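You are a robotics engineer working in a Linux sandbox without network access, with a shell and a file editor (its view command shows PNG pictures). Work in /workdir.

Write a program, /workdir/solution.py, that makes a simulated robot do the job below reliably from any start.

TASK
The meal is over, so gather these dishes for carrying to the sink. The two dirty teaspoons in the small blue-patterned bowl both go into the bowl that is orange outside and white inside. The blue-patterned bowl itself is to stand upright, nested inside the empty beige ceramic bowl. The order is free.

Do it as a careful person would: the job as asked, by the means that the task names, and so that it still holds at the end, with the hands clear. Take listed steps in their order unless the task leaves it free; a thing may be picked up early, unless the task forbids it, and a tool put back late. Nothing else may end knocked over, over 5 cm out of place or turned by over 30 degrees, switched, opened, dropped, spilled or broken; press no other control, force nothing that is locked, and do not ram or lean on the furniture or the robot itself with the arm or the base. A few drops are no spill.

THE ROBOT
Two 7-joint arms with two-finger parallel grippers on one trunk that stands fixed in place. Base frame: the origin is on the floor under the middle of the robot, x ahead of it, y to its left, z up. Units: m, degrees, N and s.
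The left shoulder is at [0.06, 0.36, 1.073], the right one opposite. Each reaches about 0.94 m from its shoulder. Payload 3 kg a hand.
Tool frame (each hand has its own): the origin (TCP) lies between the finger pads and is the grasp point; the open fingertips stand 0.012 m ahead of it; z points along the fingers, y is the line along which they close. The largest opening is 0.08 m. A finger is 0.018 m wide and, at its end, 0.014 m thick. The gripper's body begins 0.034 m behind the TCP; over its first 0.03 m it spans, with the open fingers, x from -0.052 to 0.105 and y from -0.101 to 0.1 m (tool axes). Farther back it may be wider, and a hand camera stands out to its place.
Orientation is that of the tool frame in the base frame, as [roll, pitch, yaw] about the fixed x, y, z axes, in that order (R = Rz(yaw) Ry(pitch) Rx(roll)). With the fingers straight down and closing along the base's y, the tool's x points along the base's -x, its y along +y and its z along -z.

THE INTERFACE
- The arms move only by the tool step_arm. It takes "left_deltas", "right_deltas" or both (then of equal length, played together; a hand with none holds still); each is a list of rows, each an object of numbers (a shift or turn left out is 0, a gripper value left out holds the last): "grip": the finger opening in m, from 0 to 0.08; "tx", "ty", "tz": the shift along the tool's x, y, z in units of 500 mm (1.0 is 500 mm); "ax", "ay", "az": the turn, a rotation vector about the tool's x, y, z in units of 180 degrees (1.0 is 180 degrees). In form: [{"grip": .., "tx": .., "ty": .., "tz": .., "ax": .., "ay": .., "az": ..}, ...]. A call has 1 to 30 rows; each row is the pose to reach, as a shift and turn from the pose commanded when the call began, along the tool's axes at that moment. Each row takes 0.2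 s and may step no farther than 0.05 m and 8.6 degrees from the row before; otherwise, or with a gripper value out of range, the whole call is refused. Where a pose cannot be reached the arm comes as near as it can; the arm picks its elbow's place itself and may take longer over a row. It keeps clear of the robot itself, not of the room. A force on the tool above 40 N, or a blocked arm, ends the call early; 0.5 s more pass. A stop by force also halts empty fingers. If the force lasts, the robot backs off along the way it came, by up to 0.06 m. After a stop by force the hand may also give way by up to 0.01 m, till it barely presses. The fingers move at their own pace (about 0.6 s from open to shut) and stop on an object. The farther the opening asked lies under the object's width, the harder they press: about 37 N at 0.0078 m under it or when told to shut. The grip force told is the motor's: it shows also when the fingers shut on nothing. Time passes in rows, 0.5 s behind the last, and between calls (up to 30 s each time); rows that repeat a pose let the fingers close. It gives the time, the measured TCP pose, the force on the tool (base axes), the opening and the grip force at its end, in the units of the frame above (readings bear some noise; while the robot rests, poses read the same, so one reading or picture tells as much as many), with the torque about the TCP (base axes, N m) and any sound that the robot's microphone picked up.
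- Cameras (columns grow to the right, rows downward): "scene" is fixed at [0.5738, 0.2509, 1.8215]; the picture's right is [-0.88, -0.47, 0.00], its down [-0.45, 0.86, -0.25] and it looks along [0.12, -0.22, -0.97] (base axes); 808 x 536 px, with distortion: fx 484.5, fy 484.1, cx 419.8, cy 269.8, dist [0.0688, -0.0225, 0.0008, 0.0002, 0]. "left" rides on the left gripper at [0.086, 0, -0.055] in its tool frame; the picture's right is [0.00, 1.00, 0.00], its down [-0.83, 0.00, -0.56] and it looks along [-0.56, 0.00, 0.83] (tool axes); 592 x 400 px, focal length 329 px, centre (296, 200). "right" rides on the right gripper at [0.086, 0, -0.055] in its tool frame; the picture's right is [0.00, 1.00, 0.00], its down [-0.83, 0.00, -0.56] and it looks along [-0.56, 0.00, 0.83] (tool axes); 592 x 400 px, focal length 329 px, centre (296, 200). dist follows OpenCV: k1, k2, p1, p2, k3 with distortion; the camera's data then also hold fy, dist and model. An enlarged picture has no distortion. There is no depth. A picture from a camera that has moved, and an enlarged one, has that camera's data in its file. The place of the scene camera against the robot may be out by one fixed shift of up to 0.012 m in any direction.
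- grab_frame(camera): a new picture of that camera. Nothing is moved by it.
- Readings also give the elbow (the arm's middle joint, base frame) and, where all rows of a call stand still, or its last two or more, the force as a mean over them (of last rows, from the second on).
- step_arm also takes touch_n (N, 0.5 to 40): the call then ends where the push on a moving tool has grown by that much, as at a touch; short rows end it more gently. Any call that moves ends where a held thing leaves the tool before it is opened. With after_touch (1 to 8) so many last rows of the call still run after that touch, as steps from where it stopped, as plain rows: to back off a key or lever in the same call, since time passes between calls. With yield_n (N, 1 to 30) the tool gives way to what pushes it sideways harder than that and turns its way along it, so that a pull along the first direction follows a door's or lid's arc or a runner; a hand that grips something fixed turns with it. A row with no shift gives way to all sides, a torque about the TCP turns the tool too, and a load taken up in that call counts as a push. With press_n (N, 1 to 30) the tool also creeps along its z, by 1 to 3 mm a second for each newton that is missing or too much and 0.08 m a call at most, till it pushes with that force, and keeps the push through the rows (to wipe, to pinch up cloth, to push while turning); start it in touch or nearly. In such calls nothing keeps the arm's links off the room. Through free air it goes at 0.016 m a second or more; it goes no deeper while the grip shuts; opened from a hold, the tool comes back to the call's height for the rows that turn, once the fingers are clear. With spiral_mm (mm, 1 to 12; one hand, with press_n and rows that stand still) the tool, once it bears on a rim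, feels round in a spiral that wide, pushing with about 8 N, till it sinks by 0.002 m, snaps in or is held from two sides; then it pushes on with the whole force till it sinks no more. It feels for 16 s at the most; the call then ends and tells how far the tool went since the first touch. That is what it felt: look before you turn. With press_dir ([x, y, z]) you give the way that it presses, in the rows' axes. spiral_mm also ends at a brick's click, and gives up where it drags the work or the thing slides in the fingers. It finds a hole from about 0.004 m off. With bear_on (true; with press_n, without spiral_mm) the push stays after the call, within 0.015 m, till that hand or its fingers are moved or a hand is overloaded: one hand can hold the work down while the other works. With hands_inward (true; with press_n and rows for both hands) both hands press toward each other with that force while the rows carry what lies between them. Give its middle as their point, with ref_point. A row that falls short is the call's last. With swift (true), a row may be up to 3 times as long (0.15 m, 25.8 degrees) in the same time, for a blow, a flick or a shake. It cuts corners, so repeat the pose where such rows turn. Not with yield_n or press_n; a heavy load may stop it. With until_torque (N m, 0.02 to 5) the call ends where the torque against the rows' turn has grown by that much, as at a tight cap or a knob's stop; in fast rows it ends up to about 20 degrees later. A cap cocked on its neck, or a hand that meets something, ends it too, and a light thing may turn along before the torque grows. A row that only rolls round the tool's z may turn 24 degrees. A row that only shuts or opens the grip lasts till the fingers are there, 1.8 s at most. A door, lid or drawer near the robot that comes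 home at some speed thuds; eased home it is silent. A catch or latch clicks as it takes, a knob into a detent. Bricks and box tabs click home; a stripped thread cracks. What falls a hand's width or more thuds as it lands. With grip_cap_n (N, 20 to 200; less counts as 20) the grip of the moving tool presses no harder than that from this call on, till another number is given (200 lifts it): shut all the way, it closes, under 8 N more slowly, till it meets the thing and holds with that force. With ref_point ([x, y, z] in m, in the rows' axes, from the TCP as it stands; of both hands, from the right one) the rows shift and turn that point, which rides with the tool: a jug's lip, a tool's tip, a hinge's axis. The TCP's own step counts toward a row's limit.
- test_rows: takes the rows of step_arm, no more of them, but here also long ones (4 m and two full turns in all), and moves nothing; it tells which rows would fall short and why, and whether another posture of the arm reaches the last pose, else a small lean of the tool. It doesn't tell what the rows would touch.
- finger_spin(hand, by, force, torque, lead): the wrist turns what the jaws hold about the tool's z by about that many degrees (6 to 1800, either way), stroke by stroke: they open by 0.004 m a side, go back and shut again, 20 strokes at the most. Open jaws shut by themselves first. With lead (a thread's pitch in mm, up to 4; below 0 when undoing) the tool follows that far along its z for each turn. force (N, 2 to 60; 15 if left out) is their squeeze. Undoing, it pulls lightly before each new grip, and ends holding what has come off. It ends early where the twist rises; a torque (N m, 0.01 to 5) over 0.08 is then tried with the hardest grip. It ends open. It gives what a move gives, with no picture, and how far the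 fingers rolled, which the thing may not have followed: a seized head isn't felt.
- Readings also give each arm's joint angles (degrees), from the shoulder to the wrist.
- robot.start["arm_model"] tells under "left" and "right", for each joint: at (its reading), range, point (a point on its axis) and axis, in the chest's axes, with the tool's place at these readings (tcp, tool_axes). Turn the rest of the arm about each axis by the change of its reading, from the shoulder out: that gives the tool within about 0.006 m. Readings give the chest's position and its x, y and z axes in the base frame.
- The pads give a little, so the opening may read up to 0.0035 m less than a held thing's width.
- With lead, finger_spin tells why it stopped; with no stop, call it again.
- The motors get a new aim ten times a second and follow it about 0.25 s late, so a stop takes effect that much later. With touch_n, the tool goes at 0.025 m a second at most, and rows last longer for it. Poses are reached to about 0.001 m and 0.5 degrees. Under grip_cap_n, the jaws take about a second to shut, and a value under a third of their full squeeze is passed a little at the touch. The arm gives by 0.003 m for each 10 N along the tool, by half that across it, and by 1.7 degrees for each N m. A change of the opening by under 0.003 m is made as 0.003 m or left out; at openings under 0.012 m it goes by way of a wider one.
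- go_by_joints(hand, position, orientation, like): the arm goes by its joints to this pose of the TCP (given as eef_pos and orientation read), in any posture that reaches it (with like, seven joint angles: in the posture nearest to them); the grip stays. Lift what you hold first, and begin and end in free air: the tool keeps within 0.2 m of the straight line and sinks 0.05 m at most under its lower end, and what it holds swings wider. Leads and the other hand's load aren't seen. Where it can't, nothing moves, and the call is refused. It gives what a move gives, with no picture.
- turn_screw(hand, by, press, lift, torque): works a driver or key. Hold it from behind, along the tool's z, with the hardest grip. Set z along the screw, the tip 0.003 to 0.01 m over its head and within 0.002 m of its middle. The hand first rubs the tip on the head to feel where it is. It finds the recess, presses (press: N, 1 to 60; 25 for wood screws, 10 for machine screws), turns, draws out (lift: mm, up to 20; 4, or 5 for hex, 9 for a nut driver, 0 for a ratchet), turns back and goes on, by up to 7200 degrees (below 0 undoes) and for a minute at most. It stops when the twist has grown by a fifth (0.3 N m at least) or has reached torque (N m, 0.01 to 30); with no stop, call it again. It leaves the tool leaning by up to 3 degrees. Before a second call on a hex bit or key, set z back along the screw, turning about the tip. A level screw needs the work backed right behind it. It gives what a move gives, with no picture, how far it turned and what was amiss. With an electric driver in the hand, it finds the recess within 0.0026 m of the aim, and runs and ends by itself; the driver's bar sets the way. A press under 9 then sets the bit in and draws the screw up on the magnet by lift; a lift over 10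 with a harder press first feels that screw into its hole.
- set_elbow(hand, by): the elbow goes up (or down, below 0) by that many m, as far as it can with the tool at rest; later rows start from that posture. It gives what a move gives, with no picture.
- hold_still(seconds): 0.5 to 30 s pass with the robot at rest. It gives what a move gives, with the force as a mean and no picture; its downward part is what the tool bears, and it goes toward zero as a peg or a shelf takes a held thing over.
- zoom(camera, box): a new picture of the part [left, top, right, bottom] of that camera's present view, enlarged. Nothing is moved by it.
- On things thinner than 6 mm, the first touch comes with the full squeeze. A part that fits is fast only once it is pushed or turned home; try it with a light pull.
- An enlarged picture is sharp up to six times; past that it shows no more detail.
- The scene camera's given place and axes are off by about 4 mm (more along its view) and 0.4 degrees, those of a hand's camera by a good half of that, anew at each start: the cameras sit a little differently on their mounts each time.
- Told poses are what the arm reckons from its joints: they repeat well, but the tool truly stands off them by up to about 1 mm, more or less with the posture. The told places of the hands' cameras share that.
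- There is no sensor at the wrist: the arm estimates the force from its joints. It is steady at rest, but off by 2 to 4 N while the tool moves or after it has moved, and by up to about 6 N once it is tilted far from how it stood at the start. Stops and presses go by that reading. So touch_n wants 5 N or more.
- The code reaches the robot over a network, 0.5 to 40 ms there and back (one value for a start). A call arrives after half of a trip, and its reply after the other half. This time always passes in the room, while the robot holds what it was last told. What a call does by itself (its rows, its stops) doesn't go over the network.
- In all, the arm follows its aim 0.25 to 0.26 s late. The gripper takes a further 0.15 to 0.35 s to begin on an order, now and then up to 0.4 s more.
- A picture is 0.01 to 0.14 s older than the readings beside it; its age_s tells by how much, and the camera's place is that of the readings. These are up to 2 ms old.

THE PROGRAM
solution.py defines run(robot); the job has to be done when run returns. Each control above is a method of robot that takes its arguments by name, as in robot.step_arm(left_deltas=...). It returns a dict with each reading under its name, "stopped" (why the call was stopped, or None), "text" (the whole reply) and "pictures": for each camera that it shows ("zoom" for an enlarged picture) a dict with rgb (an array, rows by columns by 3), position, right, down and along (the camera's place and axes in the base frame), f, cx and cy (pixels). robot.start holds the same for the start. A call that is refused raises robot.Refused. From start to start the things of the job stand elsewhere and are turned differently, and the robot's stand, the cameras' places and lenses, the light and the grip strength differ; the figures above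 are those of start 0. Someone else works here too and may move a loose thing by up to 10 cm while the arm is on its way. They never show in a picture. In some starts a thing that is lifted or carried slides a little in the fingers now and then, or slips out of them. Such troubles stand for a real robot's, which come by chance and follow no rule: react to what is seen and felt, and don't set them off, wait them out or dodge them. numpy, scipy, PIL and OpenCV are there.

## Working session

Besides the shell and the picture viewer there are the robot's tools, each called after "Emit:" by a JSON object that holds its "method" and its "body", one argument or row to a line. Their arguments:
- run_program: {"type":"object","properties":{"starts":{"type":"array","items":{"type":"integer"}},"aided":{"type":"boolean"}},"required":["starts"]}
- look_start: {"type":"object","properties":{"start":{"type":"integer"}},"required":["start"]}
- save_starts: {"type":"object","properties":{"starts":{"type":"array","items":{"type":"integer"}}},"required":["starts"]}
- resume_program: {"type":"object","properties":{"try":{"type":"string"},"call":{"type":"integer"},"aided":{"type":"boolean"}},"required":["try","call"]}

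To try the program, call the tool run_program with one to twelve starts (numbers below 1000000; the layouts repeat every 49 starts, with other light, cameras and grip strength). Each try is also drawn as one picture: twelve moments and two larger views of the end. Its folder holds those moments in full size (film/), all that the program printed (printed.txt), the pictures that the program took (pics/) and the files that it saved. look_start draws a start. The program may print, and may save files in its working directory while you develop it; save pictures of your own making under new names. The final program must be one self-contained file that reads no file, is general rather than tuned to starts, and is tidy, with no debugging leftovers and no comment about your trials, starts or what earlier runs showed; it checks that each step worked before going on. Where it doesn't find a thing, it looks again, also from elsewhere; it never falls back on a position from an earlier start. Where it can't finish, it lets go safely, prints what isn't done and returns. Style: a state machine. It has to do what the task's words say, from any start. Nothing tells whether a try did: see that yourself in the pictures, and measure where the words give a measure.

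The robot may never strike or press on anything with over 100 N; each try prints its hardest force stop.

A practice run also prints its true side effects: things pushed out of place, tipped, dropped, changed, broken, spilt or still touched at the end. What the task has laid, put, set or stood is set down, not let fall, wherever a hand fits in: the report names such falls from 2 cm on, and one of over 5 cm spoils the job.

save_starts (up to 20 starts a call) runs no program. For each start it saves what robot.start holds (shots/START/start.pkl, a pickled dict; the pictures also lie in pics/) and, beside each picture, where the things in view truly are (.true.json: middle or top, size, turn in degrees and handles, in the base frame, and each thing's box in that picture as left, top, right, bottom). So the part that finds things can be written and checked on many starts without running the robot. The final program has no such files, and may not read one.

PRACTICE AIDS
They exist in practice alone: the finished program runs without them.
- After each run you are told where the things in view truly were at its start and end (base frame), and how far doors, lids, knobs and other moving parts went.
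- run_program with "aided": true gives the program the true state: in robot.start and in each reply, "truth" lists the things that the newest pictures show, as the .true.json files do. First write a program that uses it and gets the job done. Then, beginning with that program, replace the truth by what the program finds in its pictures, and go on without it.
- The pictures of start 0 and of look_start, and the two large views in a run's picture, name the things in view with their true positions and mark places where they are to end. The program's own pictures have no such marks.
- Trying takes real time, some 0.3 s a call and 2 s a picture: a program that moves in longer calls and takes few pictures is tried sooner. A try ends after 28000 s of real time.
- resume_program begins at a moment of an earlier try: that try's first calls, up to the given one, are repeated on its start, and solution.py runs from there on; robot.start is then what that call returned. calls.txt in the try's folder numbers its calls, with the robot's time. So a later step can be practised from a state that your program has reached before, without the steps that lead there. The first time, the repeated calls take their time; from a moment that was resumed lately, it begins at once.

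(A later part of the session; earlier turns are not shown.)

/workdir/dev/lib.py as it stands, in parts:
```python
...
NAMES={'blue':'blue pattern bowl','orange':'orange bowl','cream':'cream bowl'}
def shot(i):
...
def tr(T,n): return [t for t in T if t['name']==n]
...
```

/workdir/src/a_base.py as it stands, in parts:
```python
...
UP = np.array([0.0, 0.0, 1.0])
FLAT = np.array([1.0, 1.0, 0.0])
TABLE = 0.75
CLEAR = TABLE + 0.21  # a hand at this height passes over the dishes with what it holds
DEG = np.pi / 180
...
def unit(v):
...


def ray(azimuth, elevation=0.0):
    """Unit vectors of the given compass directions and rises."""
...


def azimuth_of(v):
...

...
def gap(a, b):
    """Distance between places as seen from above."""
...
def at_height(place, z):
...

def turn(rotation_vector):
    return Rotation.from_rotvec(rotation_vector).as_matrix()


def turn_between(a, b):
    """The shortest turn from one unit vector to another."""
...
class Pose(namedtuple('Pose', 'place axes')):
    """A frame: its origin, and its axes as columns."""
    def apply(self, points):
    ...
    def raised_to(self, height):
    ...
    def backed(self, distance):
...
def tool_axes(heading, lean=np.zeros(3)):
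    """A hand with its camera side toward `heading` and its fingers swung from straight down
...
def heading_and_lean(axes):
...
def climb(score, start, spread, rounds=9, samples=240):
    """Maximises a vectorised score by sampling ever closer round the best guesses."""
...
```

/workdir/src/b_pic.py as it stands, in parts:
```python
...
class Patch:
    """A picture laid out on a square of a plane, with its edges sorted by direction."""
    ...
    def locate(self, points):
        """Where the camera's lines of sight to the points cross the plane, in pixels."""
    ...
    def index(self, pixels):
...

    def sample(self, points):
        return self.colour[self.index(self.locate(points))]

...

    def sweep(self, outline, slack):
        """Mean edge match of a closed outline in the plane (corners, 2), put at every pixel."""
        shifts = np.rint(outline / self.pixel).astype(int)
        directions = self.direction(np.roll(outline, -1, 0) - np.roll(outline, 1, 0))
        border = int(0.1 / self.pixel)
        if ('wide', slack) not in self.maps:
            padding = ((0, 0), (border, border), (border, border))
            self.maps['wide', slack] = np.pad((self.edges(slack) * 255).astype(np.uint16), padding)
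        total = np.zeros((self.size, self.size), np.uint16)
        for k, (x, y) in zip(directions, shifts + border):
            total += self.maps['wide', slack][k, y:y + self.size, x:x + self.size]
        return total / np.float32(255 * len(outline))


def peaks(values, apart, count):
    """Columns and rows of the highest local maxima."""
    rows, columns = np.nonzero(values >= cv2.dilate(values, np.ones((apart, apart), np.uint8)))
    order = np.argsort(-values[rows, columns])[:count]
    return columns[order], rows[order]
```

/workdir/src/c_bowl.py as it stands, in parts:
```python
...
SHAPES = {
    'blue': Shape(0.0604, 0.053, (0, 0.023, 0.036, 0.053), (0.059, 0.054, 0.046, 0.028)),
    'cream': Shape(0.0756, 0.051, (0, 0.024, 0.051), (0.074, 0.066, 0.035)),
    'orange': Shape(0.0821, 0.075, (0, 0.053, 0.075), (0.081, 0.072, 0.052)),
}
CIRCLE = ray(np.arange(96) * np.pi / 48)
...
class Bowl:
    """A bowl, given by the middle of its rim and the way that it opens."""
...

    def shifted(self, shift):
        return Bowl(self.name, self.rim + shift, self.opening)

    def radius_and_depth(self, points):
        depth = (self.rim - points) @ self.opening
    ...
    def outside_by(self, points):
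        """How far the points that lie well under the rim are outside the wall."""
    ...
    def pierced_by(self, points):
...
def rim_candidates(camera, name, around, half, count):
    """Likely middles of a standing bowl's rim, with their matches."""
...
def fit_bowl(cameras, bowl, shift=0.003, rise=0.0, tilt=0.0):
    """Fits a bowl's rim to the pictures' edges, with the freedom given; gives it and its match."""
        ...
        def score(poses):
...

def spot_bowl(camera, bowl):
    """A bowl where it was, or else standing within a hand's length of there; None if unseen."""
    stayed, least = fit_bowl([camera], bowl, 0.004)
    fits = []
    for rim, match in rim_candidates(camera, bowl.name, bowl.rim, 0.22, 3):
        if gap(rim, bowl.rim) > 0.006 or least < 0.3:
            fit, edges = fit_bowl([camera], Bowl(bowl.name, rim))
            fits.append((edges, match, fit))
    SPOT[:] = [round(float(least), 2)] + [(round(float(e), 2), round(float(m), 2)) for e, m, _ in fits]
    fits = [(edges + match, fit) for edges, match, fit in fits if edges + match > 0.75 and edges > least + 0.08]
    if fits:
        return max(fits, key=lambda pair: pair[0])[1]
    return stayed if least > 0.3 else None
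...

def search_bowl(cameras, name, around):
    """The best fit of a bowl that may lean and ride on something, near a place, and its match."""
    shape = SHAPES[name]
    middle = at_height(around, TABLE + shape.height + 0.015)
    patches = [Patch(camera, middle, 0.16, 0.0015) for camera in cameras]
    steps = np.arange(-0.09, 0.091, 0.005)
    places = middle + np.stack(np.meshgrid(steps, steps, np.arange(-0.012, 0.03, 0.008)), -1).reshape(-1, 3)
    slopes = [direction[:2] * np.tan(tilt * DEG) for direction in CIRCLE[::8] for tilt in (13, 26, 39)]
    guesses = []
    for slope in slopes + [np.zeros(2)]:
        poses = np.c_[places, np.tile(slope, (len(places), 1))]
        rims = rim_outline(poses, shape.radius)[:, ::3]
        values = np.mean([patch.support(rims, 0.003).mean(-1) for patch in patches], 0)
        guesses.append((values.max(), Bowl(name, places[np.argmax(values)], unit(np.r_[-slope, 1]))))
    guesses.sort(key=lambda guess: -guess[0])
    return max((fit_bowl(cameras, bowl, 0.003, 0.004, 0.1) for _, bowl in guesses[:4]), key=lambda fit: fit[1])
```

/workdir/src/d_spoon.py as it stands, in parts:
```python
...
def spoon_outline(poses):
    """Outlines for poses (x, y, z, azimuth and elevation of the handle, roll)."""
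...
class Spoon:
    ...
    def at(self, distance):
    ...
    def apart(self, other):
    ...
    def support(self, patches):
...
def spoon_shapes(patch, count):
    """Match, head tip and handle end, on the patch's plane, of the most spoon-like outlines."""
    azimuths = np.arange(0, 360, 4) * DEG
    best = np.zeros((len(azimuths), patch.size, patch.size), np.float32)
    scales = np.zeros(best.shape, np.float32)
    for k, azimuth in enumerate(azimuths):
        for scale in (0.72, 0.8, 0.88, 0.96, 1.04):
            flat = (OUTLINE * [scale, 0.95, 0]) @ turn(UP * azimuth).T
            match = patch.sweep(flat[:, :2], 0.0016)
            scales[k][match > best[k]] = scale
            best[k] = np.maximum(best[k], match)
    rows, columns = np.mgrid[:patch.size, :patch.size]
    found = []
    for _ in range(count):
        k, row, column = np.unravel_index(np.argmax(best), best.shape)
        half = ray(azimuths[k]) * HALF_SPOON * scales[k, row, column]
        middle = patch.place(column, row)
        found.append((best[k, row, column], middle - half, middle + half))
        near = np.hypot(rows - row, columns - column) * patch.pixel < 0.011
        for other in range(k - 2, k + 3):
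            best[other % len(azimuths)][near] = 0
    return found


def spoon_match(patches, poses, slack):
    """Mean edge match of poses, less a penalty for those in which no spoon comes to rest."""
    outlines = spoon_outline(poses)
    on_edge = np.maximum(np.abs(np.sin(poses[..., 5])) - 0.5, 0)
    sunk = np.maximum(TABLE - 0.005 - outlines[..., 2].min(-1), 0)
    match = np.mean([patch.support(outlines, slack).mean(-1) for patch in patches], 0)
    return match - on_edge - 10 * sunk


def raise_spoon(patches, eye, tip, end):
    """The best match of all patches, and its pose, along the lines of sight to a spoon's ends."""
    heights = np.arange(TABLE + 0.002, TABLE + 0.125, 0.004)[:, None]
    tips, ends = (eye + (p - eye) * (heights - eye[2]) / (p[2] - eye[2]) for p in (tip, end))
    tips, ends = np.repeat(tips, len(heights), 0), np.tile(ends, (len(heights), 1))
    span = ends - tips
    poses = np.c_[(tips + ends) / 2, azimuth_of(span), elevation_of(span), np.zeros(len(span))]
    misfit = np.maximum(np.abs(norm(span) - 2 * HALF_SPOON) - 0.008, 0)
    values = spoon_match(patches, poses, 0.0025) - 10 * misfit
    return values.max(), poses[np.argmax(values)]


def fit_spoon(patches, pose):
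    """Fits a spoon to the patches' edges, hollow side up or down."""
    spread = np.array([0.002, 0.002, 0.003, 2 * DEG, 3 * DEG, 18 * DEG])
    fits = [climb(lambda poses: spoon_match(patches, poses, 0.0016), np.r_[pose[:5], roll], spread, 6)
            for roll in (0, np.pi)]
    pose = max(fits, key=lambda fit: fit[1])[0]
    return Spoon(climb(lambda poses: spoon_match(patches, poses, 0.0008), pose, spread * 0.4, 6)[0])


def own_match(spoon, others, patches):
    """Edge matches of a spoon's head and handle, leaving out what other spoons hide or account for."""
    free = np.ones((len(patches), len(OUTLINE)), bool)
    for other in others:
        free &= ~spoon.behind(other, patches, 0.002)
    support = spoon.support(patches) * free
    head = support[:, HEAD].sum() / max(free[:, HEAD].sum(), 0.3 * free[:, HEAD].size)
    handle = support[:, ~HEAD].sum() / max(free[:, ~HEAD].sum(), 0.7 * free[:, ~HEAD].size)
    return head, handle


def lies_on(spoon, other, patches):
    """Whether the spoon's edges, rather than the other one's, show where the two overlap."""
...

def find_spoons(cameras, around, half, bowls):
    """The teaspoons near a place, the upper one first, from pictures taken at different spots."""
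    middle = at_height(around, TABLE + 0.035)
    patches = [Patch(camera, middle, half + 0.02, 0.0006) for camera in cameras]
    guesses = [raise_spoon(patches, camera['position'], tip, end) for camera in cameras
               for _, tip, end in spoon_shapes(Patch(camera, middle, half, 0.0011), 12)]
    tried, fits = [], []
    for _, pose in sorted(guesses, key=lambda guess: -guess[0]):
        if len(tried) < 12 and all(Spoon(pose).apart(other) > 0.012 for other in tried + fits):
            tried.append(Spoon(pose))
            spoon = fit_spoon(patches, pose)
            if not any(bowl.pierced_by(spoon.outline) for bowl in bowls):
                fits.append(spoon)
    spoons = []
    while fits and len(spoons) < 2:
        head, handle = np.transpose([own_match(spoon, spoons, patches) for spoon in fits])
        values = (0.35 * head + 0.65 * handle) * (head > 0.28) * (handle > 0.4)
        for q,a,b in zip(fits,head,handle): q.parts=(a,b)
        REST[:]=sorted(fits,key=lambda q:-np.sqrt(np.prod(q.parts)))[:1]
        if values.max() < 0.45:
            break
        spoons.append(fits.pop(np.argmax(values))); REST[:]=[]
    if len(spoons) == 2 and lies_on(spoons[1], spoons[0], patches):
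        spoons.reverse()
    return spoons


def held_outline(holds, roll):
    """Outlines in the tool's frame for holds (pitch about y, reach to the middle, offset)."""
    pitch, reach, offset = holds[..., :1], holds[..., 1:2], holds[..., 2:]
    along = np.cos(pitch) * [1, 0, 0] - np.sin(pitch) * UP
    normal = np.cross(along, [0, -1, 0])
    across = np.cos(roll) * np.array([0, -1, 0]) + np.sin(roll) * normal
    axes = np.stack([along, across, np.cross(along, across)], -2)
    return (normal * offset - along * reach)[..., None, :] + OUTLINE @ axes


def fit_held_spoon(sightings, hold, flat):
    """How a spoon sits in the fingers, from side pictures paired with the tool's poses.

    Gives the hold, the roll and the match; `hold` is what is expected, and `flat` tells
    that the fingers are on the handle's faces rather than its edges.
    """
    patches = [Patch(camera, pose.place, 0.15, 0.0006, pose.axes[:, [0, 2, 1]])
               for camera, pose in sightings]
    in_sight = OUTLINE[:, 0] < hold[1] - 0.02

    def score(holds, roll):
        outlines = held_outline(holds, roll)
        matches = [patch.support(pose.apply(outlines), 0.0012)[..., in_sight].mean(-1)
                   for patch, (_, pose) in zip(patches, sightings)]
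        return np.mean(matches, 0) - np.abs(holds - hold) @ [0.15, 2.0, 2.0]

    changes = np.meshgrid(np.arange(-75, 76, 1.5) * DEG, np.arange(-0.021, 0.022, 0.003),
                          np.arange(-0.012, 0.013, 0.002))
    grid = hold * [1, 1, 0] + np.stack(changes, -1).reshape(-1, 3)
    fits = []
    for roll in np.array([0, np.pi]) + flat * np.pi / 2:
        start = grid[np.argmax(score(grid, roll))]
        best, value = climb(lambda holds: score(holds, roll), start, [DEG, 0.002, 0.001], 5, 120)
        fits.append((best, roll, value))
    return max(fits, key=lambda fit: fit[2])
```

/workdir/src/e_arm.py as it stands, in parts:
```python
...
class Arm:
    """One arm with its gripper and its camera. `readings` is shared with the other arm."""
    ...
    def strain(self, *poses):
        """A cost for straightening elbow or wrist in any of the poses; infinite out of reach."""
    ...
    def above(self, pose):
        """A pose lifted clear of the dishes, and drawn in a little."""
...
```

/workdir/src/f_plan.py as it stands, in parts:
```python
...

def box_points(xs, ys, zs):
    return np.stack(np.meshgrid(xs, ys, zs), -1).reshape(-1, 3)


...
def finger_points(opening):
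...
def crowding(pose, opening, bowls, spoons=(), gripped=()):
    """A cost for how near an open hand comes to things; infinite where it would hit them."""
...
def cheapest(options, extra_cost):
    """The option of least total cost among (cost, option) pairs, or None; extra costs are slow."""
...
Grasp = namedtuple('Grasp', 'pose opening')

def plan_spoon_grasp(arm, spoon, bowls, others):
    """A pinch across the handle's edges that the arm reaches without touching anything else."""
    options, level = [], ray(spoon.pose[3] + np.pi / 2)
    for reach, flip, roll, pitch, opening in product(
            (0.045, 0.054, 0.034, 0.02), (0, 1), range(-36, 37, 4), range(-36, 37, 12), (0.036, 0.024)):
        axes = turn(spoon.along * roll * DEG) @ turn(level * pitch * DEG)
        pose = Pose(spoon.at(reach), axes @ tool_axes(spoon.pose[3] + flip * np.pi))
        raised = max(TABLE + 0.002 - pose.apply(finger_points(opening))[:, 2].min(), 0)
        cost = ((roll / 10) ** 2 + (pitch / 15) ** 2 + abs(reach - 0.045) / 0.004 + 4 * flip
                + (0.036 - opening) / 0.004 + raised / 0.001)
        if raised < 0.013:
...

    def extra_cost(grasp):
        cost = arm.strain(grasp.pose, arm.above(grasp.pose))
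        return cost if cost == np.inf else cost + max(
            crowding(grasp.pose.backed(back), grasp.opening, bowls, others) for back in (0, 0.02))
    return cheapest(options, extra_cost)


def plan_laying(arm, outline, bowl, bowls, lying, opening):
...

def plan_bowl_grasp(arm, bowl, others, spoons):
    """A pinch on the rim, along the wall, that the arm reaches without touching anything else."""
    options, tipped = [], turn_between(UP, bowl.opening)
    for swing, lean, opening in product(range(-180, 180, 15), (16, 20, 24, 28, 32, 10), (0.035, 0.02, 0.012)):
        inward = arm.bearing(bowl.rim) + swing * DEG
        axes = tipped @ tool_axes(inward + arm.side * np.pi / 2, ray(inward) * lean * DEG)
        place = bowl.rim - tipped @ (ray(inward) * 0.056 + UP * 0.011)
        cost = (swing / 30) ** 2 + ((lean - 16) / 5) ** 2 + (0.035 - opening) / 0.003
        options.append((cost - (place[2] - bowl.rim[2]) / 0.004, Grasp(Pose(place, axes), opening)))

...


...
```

```bash
cd /workdir && cp -r src src_v009 && python3 - <<'E'
def sub(path, pairs):
    s=open(path).read()
    for a,b in pairs:
        if isinstance(a,tuple):
            i=s.index(a[0]); j=s.index(a[1],i) if a[1] else len(s); s=s[:i]+b+s[j:]
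        else:
            assert a in s,a; s=s.replace(a,b)
    open(path,'w').write(s)
open('dev/sub.py','w').write('''def sub(path, pairs):
    s=open(path).read()
    for a,b in pairs:
        if isinstance(a,tuple):
            i=s.index(a[0]); j=s.index(a[1],i) if a[1] else len(s); s=s[:i]+b+s[j:]
        else:
            assert a in s,a; s=s.replace(a,b)
    open(path,'w').write(s)
''')
sub('src/a_base.py',[('''def turn(rotation_vector):''','''def grid(*steps):
    """Every combination of the given values, one in each row."""
    return np.stack(np.meshgrid(*steps), -1).reshape(-1, len(steps))


def turn(rotation_vector):''')])
sub('src/b_pic.py',[(('    def sample(self','    def sweep('),''),
('''def peaks(''','''def displaced(camera, shift):
    """The same picture, with all that it shows taken to stand farther on by `shift`."""
    return dict(camera, position=camera['position'] + shift)


def peaks(''')])
sub('src/c_bowl.py',[(('def spot_bowl','def search_bowl'),'''def spot_bowl(camera, bowl):
    """A bowl of this kind that stands within a hand's length of the given one, or None."""
    best, least = None, 0.75
    for rim, paleness in rim_candidates(camera, bowl.name, bowl.rim, 0.22, 3):
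        fit, match = fit_bowl([camera], Bowl(bowl.name, rim))
        if match > 0.3 and match + paleness > least:
            best, least = fit, match + paleness
    return best


'''),
("np.stack(np.meshgrid(steps, steps, np.arange(-0.012, 0.03, 0.008)), -1).reshape(-1, 3)","grid(steps, steps, np.arange(-0.012, 0.03, 0.008))"),
('''    def shifted(self, shift):
        return Bowl(self.name, self.rim + shift, self.opening)

''',''),
])
sub('src/d_spoon.py',[("REST=[]\n",""),
(('def spoon_match','def raise_spoon'),'''def spoon_match(patches, poses, slack, roll=0.0):
    """Mean edge match of poses, less penalties for sinking in the table or straying from a roll."""
    outlines = spoon_outline(poses)
    rolled = np.maximum(np.abs(np.sin(poses[..., 5] - roll)) - 0.5, 0)
    sunk = np.maximum(TABLE - 0.005 - outlines[..., 2].min(-1), 0)
    match = np.mean([patch.support(outlines, slack).mean(-1) for patch in patches], 0)
    return match - rolled - 10 * sunk


'''),
(('def fit_spoon','def own_match'),'''def spoons_on_edge(patches, bowl):
    """Matches and poses of spoons that stand on one edge in a bowl, with the handle on its rim."""
    rests = grid(np.arange(0.005, 0.04, 0.005), np.arange(-0.03, 0.031, 0.004),
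                 np.arange(24, 37, 4) * DEG, (-np.pi / 2, np.pi / 2))
    out, lane, rise = rests[:, :1], rests[:, 1:2], rests[:, 2:3]
    guesses = []
    for azimuth in np.arange(0, 360, 4) * DEG:
        middles = bowl.rim + ray(azimuth) * out + ray(azimuth + np.pi / 2) * lane
        middles = at_height(middles, TABLE + 0.02 + 0.05 * np.sin(rise))
        poses = np.c_[middles, np.full(len(rests), azimuth), rests[:, 2:]]
        values = spoon_match(patches, poses, 0.0025, np.pi / 2)
        guesses += [(values[k], poses[k]) for k in np.argsort(-values)[:40]]
    return guesses


def fit_spoon(patches, pose):
    """Fits a spoon to the patches' edges, with its hollow as the pose has it or the other way."""
    def fit(start, slack, share):
        spread = np.array([0.002, 0.002, 0.003, 2 * DEG, 3 * DEG, 18 * DEG]) * share
        return climb(lambda poses: spoon_match(patches, poses, slack, pose[5]), start, spread, 6)

    rough = [fit(np.r_[pose[:5], pose[5] + flip], 0.0016, 1.0) for flip in (0, np.pi)]
    return Spoon(fit(max(rough, key=lambda pair: pair[1])[0], 0.0008, 0.4)[0])


'''),
(('def find_spoons','def held_outline'),'''def confirm_spoons(patches, guesses, known, bowls):
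    """The known spoons and those, up to two in all, that the best (match, pose) guesses fit."""
    spoons, tried, fits = list(known), [], []
    for _, pose in sorted(guesses, key=lambda guess: -guess[0])[:400]:
        guess = Spoon(pose)
        if len(tried) < 12 and all(guess.apart(other) > 0.012 for other in known + tried + fits):
            tried.append(guess)
            spoon = fit_spoon(patches, pose)
            if not any(bowl.pierced_by(spoon.outline) for bowl in bowls):
                fits.append(spoon)
    while fits and len(spoons) < 2:
        head, handle = np.transpose([own_match(spoon, spoons, patches) for spoon in fits])
        values = (0.35 * head + 0.65 * handle) * (head > 0.28) * (handle > 0.4)
        if values.max() < 0.45:
            break
        spoons.append(fits.pop(np.argmax(values)))
    return spoons


def find_spoons(cameras, around, half, bowls):
    """The teaspoons near a place, the upper one first, from pictures taken at different spots."""
    middle = at_height(around, TABLE + 0.035)
    patches = [Patch(camera, middle, half + 0.02, 0.0006) for camera in cameras]
    guesses = [raise_spoon(patches, camera['position'], tip, end) for camera in cameras
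               for tip, end in spoon_shapes(Patch(camera, middle, half, 0.0011), 12)]
    spoons = confirm_spoons(patches, guesses, [], bowls)
    for bowl in bowls:
        if len(spoons) < 2 and gap(bowl.rim, around) < 0.02:
            spoons = confirm_spoons(patches, spoons_on_edge(patches, bowl), spoons, bowls)
    if len(spoons) == 2 and lies_on(spoons[1], spoons[0], patches):
        spoons.reverse()
    return spoons


def changed_places(before, after, around, bowls):
    """Places off the bowls where two pictures of the table differ, the plainest first."""
    old, new = (Patch(camera, at_height(around, TABLE), 0.45, 0.003) for camera in (before, after))
    change = new.shade - old.shade
    change = np.abs(change - np.median(change, (0, 1))).max(2)
    change = np.clip(change - 4 * np.median(change), 0, 0.3) * new.seen
    for bowl in bowls:
        rim = bowl.rim + CIRCLE * (bowl.shape.radius + 0.006)
        cv2.fillPoly(change, [np.rint(new.locate(rim)).astype(np.int32)], 0)
    return list(new.place(*peaks(cv2.GaussianBlur(change, (0, 0), 11), 31, 4)))


'''),
('"""Match, head tip and handle end, on','"""Head tip and handle end, on'),
("found.append((best[k, row, column], middle - half, middle + half))","found.append((middle - half, middle + half))"),
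('''    changes = np.meshgrid(np.arange(-75, 76, 1.5) * DEG, np.arange(-0.021, 0.022, 0.003),
                          np.arange(-0.012, 0.013, 0.002))
    grid = hold * [1, 1, 0] + np.stack(changes, -1).reshape(-1, 3)
''','''    guesses = hold * [1, 1, 0] + grid(np.arange(-75, 76, 1.5) * DEG, np.arange(-0.021, 0.022, 0.003),
                                      np.arange(-0.012, 0.013, 0.002))
'''),("start = grid[np.argmax(score(grid, roll))]","start = guesses[np.argmax(score(guesses, roll))]"),
])
sub('src/f_plan.py',[(('def box_points','BODY ='),''),('box_points','grid'),
('''                  grid(np.linspace(-0.052''','''                  grid(np.linspace(-0.052'''),
(('def plan_spoon_grasp','def plan_bowl_grasp'),'''def grasp_cost(arm, grasp, bowls, spoons, gripped=()):
    """What a grasp costs in nearness to other things and in reach."""
    cost = 0.0
    for back in (0, 0.02):
        if cost < np.inf:
            cost = max(cost, crowding(grasp.pose.backed(back), grasp.opening, bowls, spoons, gripped))
    return cost if cost == np.inf else cost + arm.strain(grasp.pose, arm.above(grasp.pose))


def plan_spoon_grasp(arm, spoon, bowls, others, misses):
    """A pinch on the handle that the arm reaches without touching anything else, or None.

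    A spoon on the table may be pinched askew, if it has room to swing into line.
    """
    options, level = [], ray(spoon.pose[3] + np.pi / 2)
    liked = (0.045, 0.034, 0.054)[misses % 3]
    for reach, skew in product((0.045, 0.054, 0.034, 0.02, 0.005), range(-60, 61, 20)):
        swung = (spoon.outline - spoon.at(reach)) @ turn(UP * skew * DEG).T + spoon.at(reach)
        if skew and any((bowl.outside_by(swung) < 0.003).any() for bowl in bowls):
            continue
        if skew:
            ways = product((-8, 0, 8), (-12, 0, 12), [0.044])
        else:
            ways = product(range(-36, 37, 4), range(-36, 37, 12), (0.036, 0.024))
        for flip, (roll, pitch, opening) in product((0, 1), ways):
            axes = turn(spoon.along * roll * DEG) @ turn(level * pitch * DEG)
            axes = turn(UP * skew * DEG) @ axes @ tool_axes(spoon.pose[3] + flip * np.pi)
            pose = Pose(spoon.at(reach), axes)
            raised = max(TABLE + 0.002 - pose.apply(finger_points(opening))[:, 2].min(), 0)
            cost = ((roll / 10) ** 2 + (pitch / 15) ** 2 + abs(reach - liked) / 0.004 + 4 * flip
                    + abs(skew) / 5 + abs(0.036 - opening) / 0.004 + raised / 0.001)
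            if raised < 0.013:
                options.append((cost, Grasp(pose.shifted(UP * raised), opening)))
    return cheapest(options, lambda grasp: grasp_cost(arm, grasp, bowls, others))


def plan_laying(arm, outline, bowl, bowls, lying, opening):
    """A pose that puts one end of a held spoon (its outline in the tool's frame) on the bowl's
    floor, the head if possible, beside any spoon that lies there; or None."""
    ends = outline[0], outline[len(outline) // 2]
    options, heading = [], heading_and_lean(arm.pose.axes)[0]
    for flip, swing, rise, roll in product(
            (0, 1), range(-180, 180, 20), (38, 32, 44, 22, 54), (0, 15, -15, 28, -28)):
        axes = tool_axes(heading + swing * DEG)
        span = axes @ (ends[1 - flip] - ends[flip])
        along, level = ray(azimuth_of(span), rise * DEG), ray(azimuth_of(span) + np.pi / 2)
        axes = turn(along * roll * DEG) @ turn_between(unit(span), along) @ axes
        for lane, spare in product((0.017, -0.017), (0, 0.008, 0.016, 0.028)):
            place = bowl.rim - unit(along * FLAT) * 0.042 + level * lane - axes @ ends[flip]
            place[2] = TABLE + 0.009 + spare - (outline @ axes[2]).min()
            cost = abs(swing) / 40 + abs(rise - 38) / 4 + abs(roll) / 5 + 8 * flip + spare / 0.001
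            if bowl.outside_by(place + outline @ axes.T).max(initial=-1) < -0.002:
                options.append((cost, Pose(place, axes)))

    def extra_cost(pose):
        room = min([gap(pose.apply(outline)[:, None], spoon.outline).min() for spoon in lying] + [0.004])
        cost = crowding(pose, opening, bowls, lying) + (0.004 - room) / 0.001
        return cost if cost == np.inf else cost + arm.strain(pose, pose.raised_to(CLEAR))
    return cheapest(options, extra_cost)


'''),
('def plan_bowl_grasp(arm, bowl, others, spoons):','def plan_bowl_grasp(arm, bowl, others, spoons, misses):'),
("        cost = (swing / 30) ** 2 + ((lean - 16) / 5) ** 2 + (0.035 - opening) / 0.003\n","        cost = ((swing - liked) / 30) ** 2 + ((lean - 16) / 5) ** 2 + (0.035 - opening) / 0.003\n"),
("    options, tipped = [], turn_between(UP, bowl.opening)\n","    options, tipped = [], turn_between(UP, bowl.opening)\n    liked = (0, 30, -30)[misses % 3]\n"),
('''

    def extra_cost(grasp):
        cost = arm.strain(grasp.pose, arm.above(grasp.pose))
        return cost if cost == np.inf else cost + crowding(grasp.pose, grasp.opening, others, spoons, [bowl])
    return cheapest(options, extra_cost)
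''','''
    return cheapest(options, lambda grasp: grasp_cost(arm, grasp, others, spoons, [bowl]))
'''),
])
E
cat > dev/t13.py <<'E'
exec(open('dev/lib.py').read())
import types
rng=np.random.default_rng(int(sys.argv[1])); from collections import Counter
C=Counter()
for k in range(int(sys.argv[2])):
    i=rng.integers(30); s,t=shot(i); T=t if isinstance(t,list) else t.get('things',t)
    robot=types.SimpleNamespace(start=s); arm=Arm(robot,'right',dict(s))
    B={n:Bowl(n,at_height(np.array(tr(T,NAMES[n])[0]['centre']),TABLE+SHAPES[n].height)) for n in NAMES}
    while True:
        u=rng.random()**2; c=B['blue'].rim*(1-u)+B['orange'].rim*u+[-0.03,-0.05,0]+rng.normal(0,0.06,3)
        sp=Spoon(np.r_[c[:2],TABLE+0.007,rng.uniform(-np.pi,np.pi),0,0])
        if all((b.outside_by(sp.outline)>0.002).all() for b in B.values()): break
    t0=time.time(); g=plan_spoon_grasp(arm,sp,list(B.values()),[],0); dt=time.time()-t0
    under=[n for n,b in B.items() if gap(sp.outline,b.rim).min()<b.shape.radius]
    if g: 
        sk=(heading_and_lean(g.pose.axes)[0]-sp.pose[3]+np.pi/2)%np.pi-np.pi/2
        r='square' if abs(sk)<0.15 else 'skew'
    else:
        g=plan_spoon_grasp(arm,sp,[B['orange'],B['cream']],[],0)
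        r='move blue' if g else 'none'
        if not g: print(i,'none',(sp.middle-B['orange'].rim).round(3),round(sp.pose[3]/DEG),sp.middle[:2],'free' if plan_spoon_grasp(arm,sp,[],[],0) else 'UNREACH',round(dt,1),flush=True)
    C[r]+=1; C['under',r]+=bool(under)
print(C)
E
(python3 dev/t13.py 0 50 & python3 dev/t13.py 1 50; wait)
```

```text
15 none [ 0.038  0.111 -0.068] -17 [ 0.6301 -0.1893] free 0.6
0 none [ 0.048  0.099 -0.068] -64 [ 0.7015 -0.1943] free 0.6
23 none [ 0.103  0.084 -0.068] -142 [ 0.7886 -0.1033] free 0.7
23 none [-0.04  -0.074 -0.068] 131 [ 0.6458 -0.2606] free 0.6
24 none [ 0.059  0.074 -0.068] -25 [ 0.7134 -0.3858] free 0.6
3 none [-0.105  0.057 -0.068] -129 [ 0.5519 -0.3665] free 0.6
26 none [ 0.072  0.088 -0.068] -28 [ 0.7001 -0.3478] free 0.6
17 none [ 0.131  0.052 -0.068] -134 [ 0.8187 -0.1545] free 0.7
14 none [ 0.269  0.003 -0.068] -78 [ 0.8861 -0.1486] UNREACH 2.6
17 none [ 0.315  0.092 -0.068] -121 [ 1.0032 -0.1154] UNREACH 1.4
23 none [ 0.031 -0.073 -0.068] -135 [ 0.7173 -0.2602] free 0.6
29 none [-0.063  0.062 -0.068] -149 [ 0.6569 -0.1941] free 0.6
2 none [ 0.005  0.101 -0.068] 25 [ 0.7761 -0.2042] free 0.6
23 none [ 0.071  0.036 -0.068] -85 [ 0.7566 -0.1505] free 0.6
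26 none [ 0.096  0.023 -0.068] -96 [ 0.7238 -0.4134] free 0.6
14 none [ 0.08   0.098 -0.068] 160 [ 0.6969 -0.0543] free 0.6
18 none [ 0.07   0.079 -0.068] 167 [ 0.7281 -0.2065] free 0.6
Counter({'square': 30, 'skew': 8, 'none': 8, ('under', 'square'): 6, 'move blue': 4, ('under', 'none'): 4, ('under', 'move blue'): 2, ('under', 'skew'): 0})
14 none [ 0.072  0.102 -0.068] -72 [ 0.6894 -0.0497] free 0.6
24 none [ 0.069  0.102 -0.068] -64 [ 0.7231 -0.3581] free 0.6
Counter({'square': 24, 'none': 11, 'move blue': 8, 'skew': 7, ('under', 'square'): 6, ('under', 'move blue'): 6, ('under', 'none'): 5, ('under', 'skew'): 0})
```

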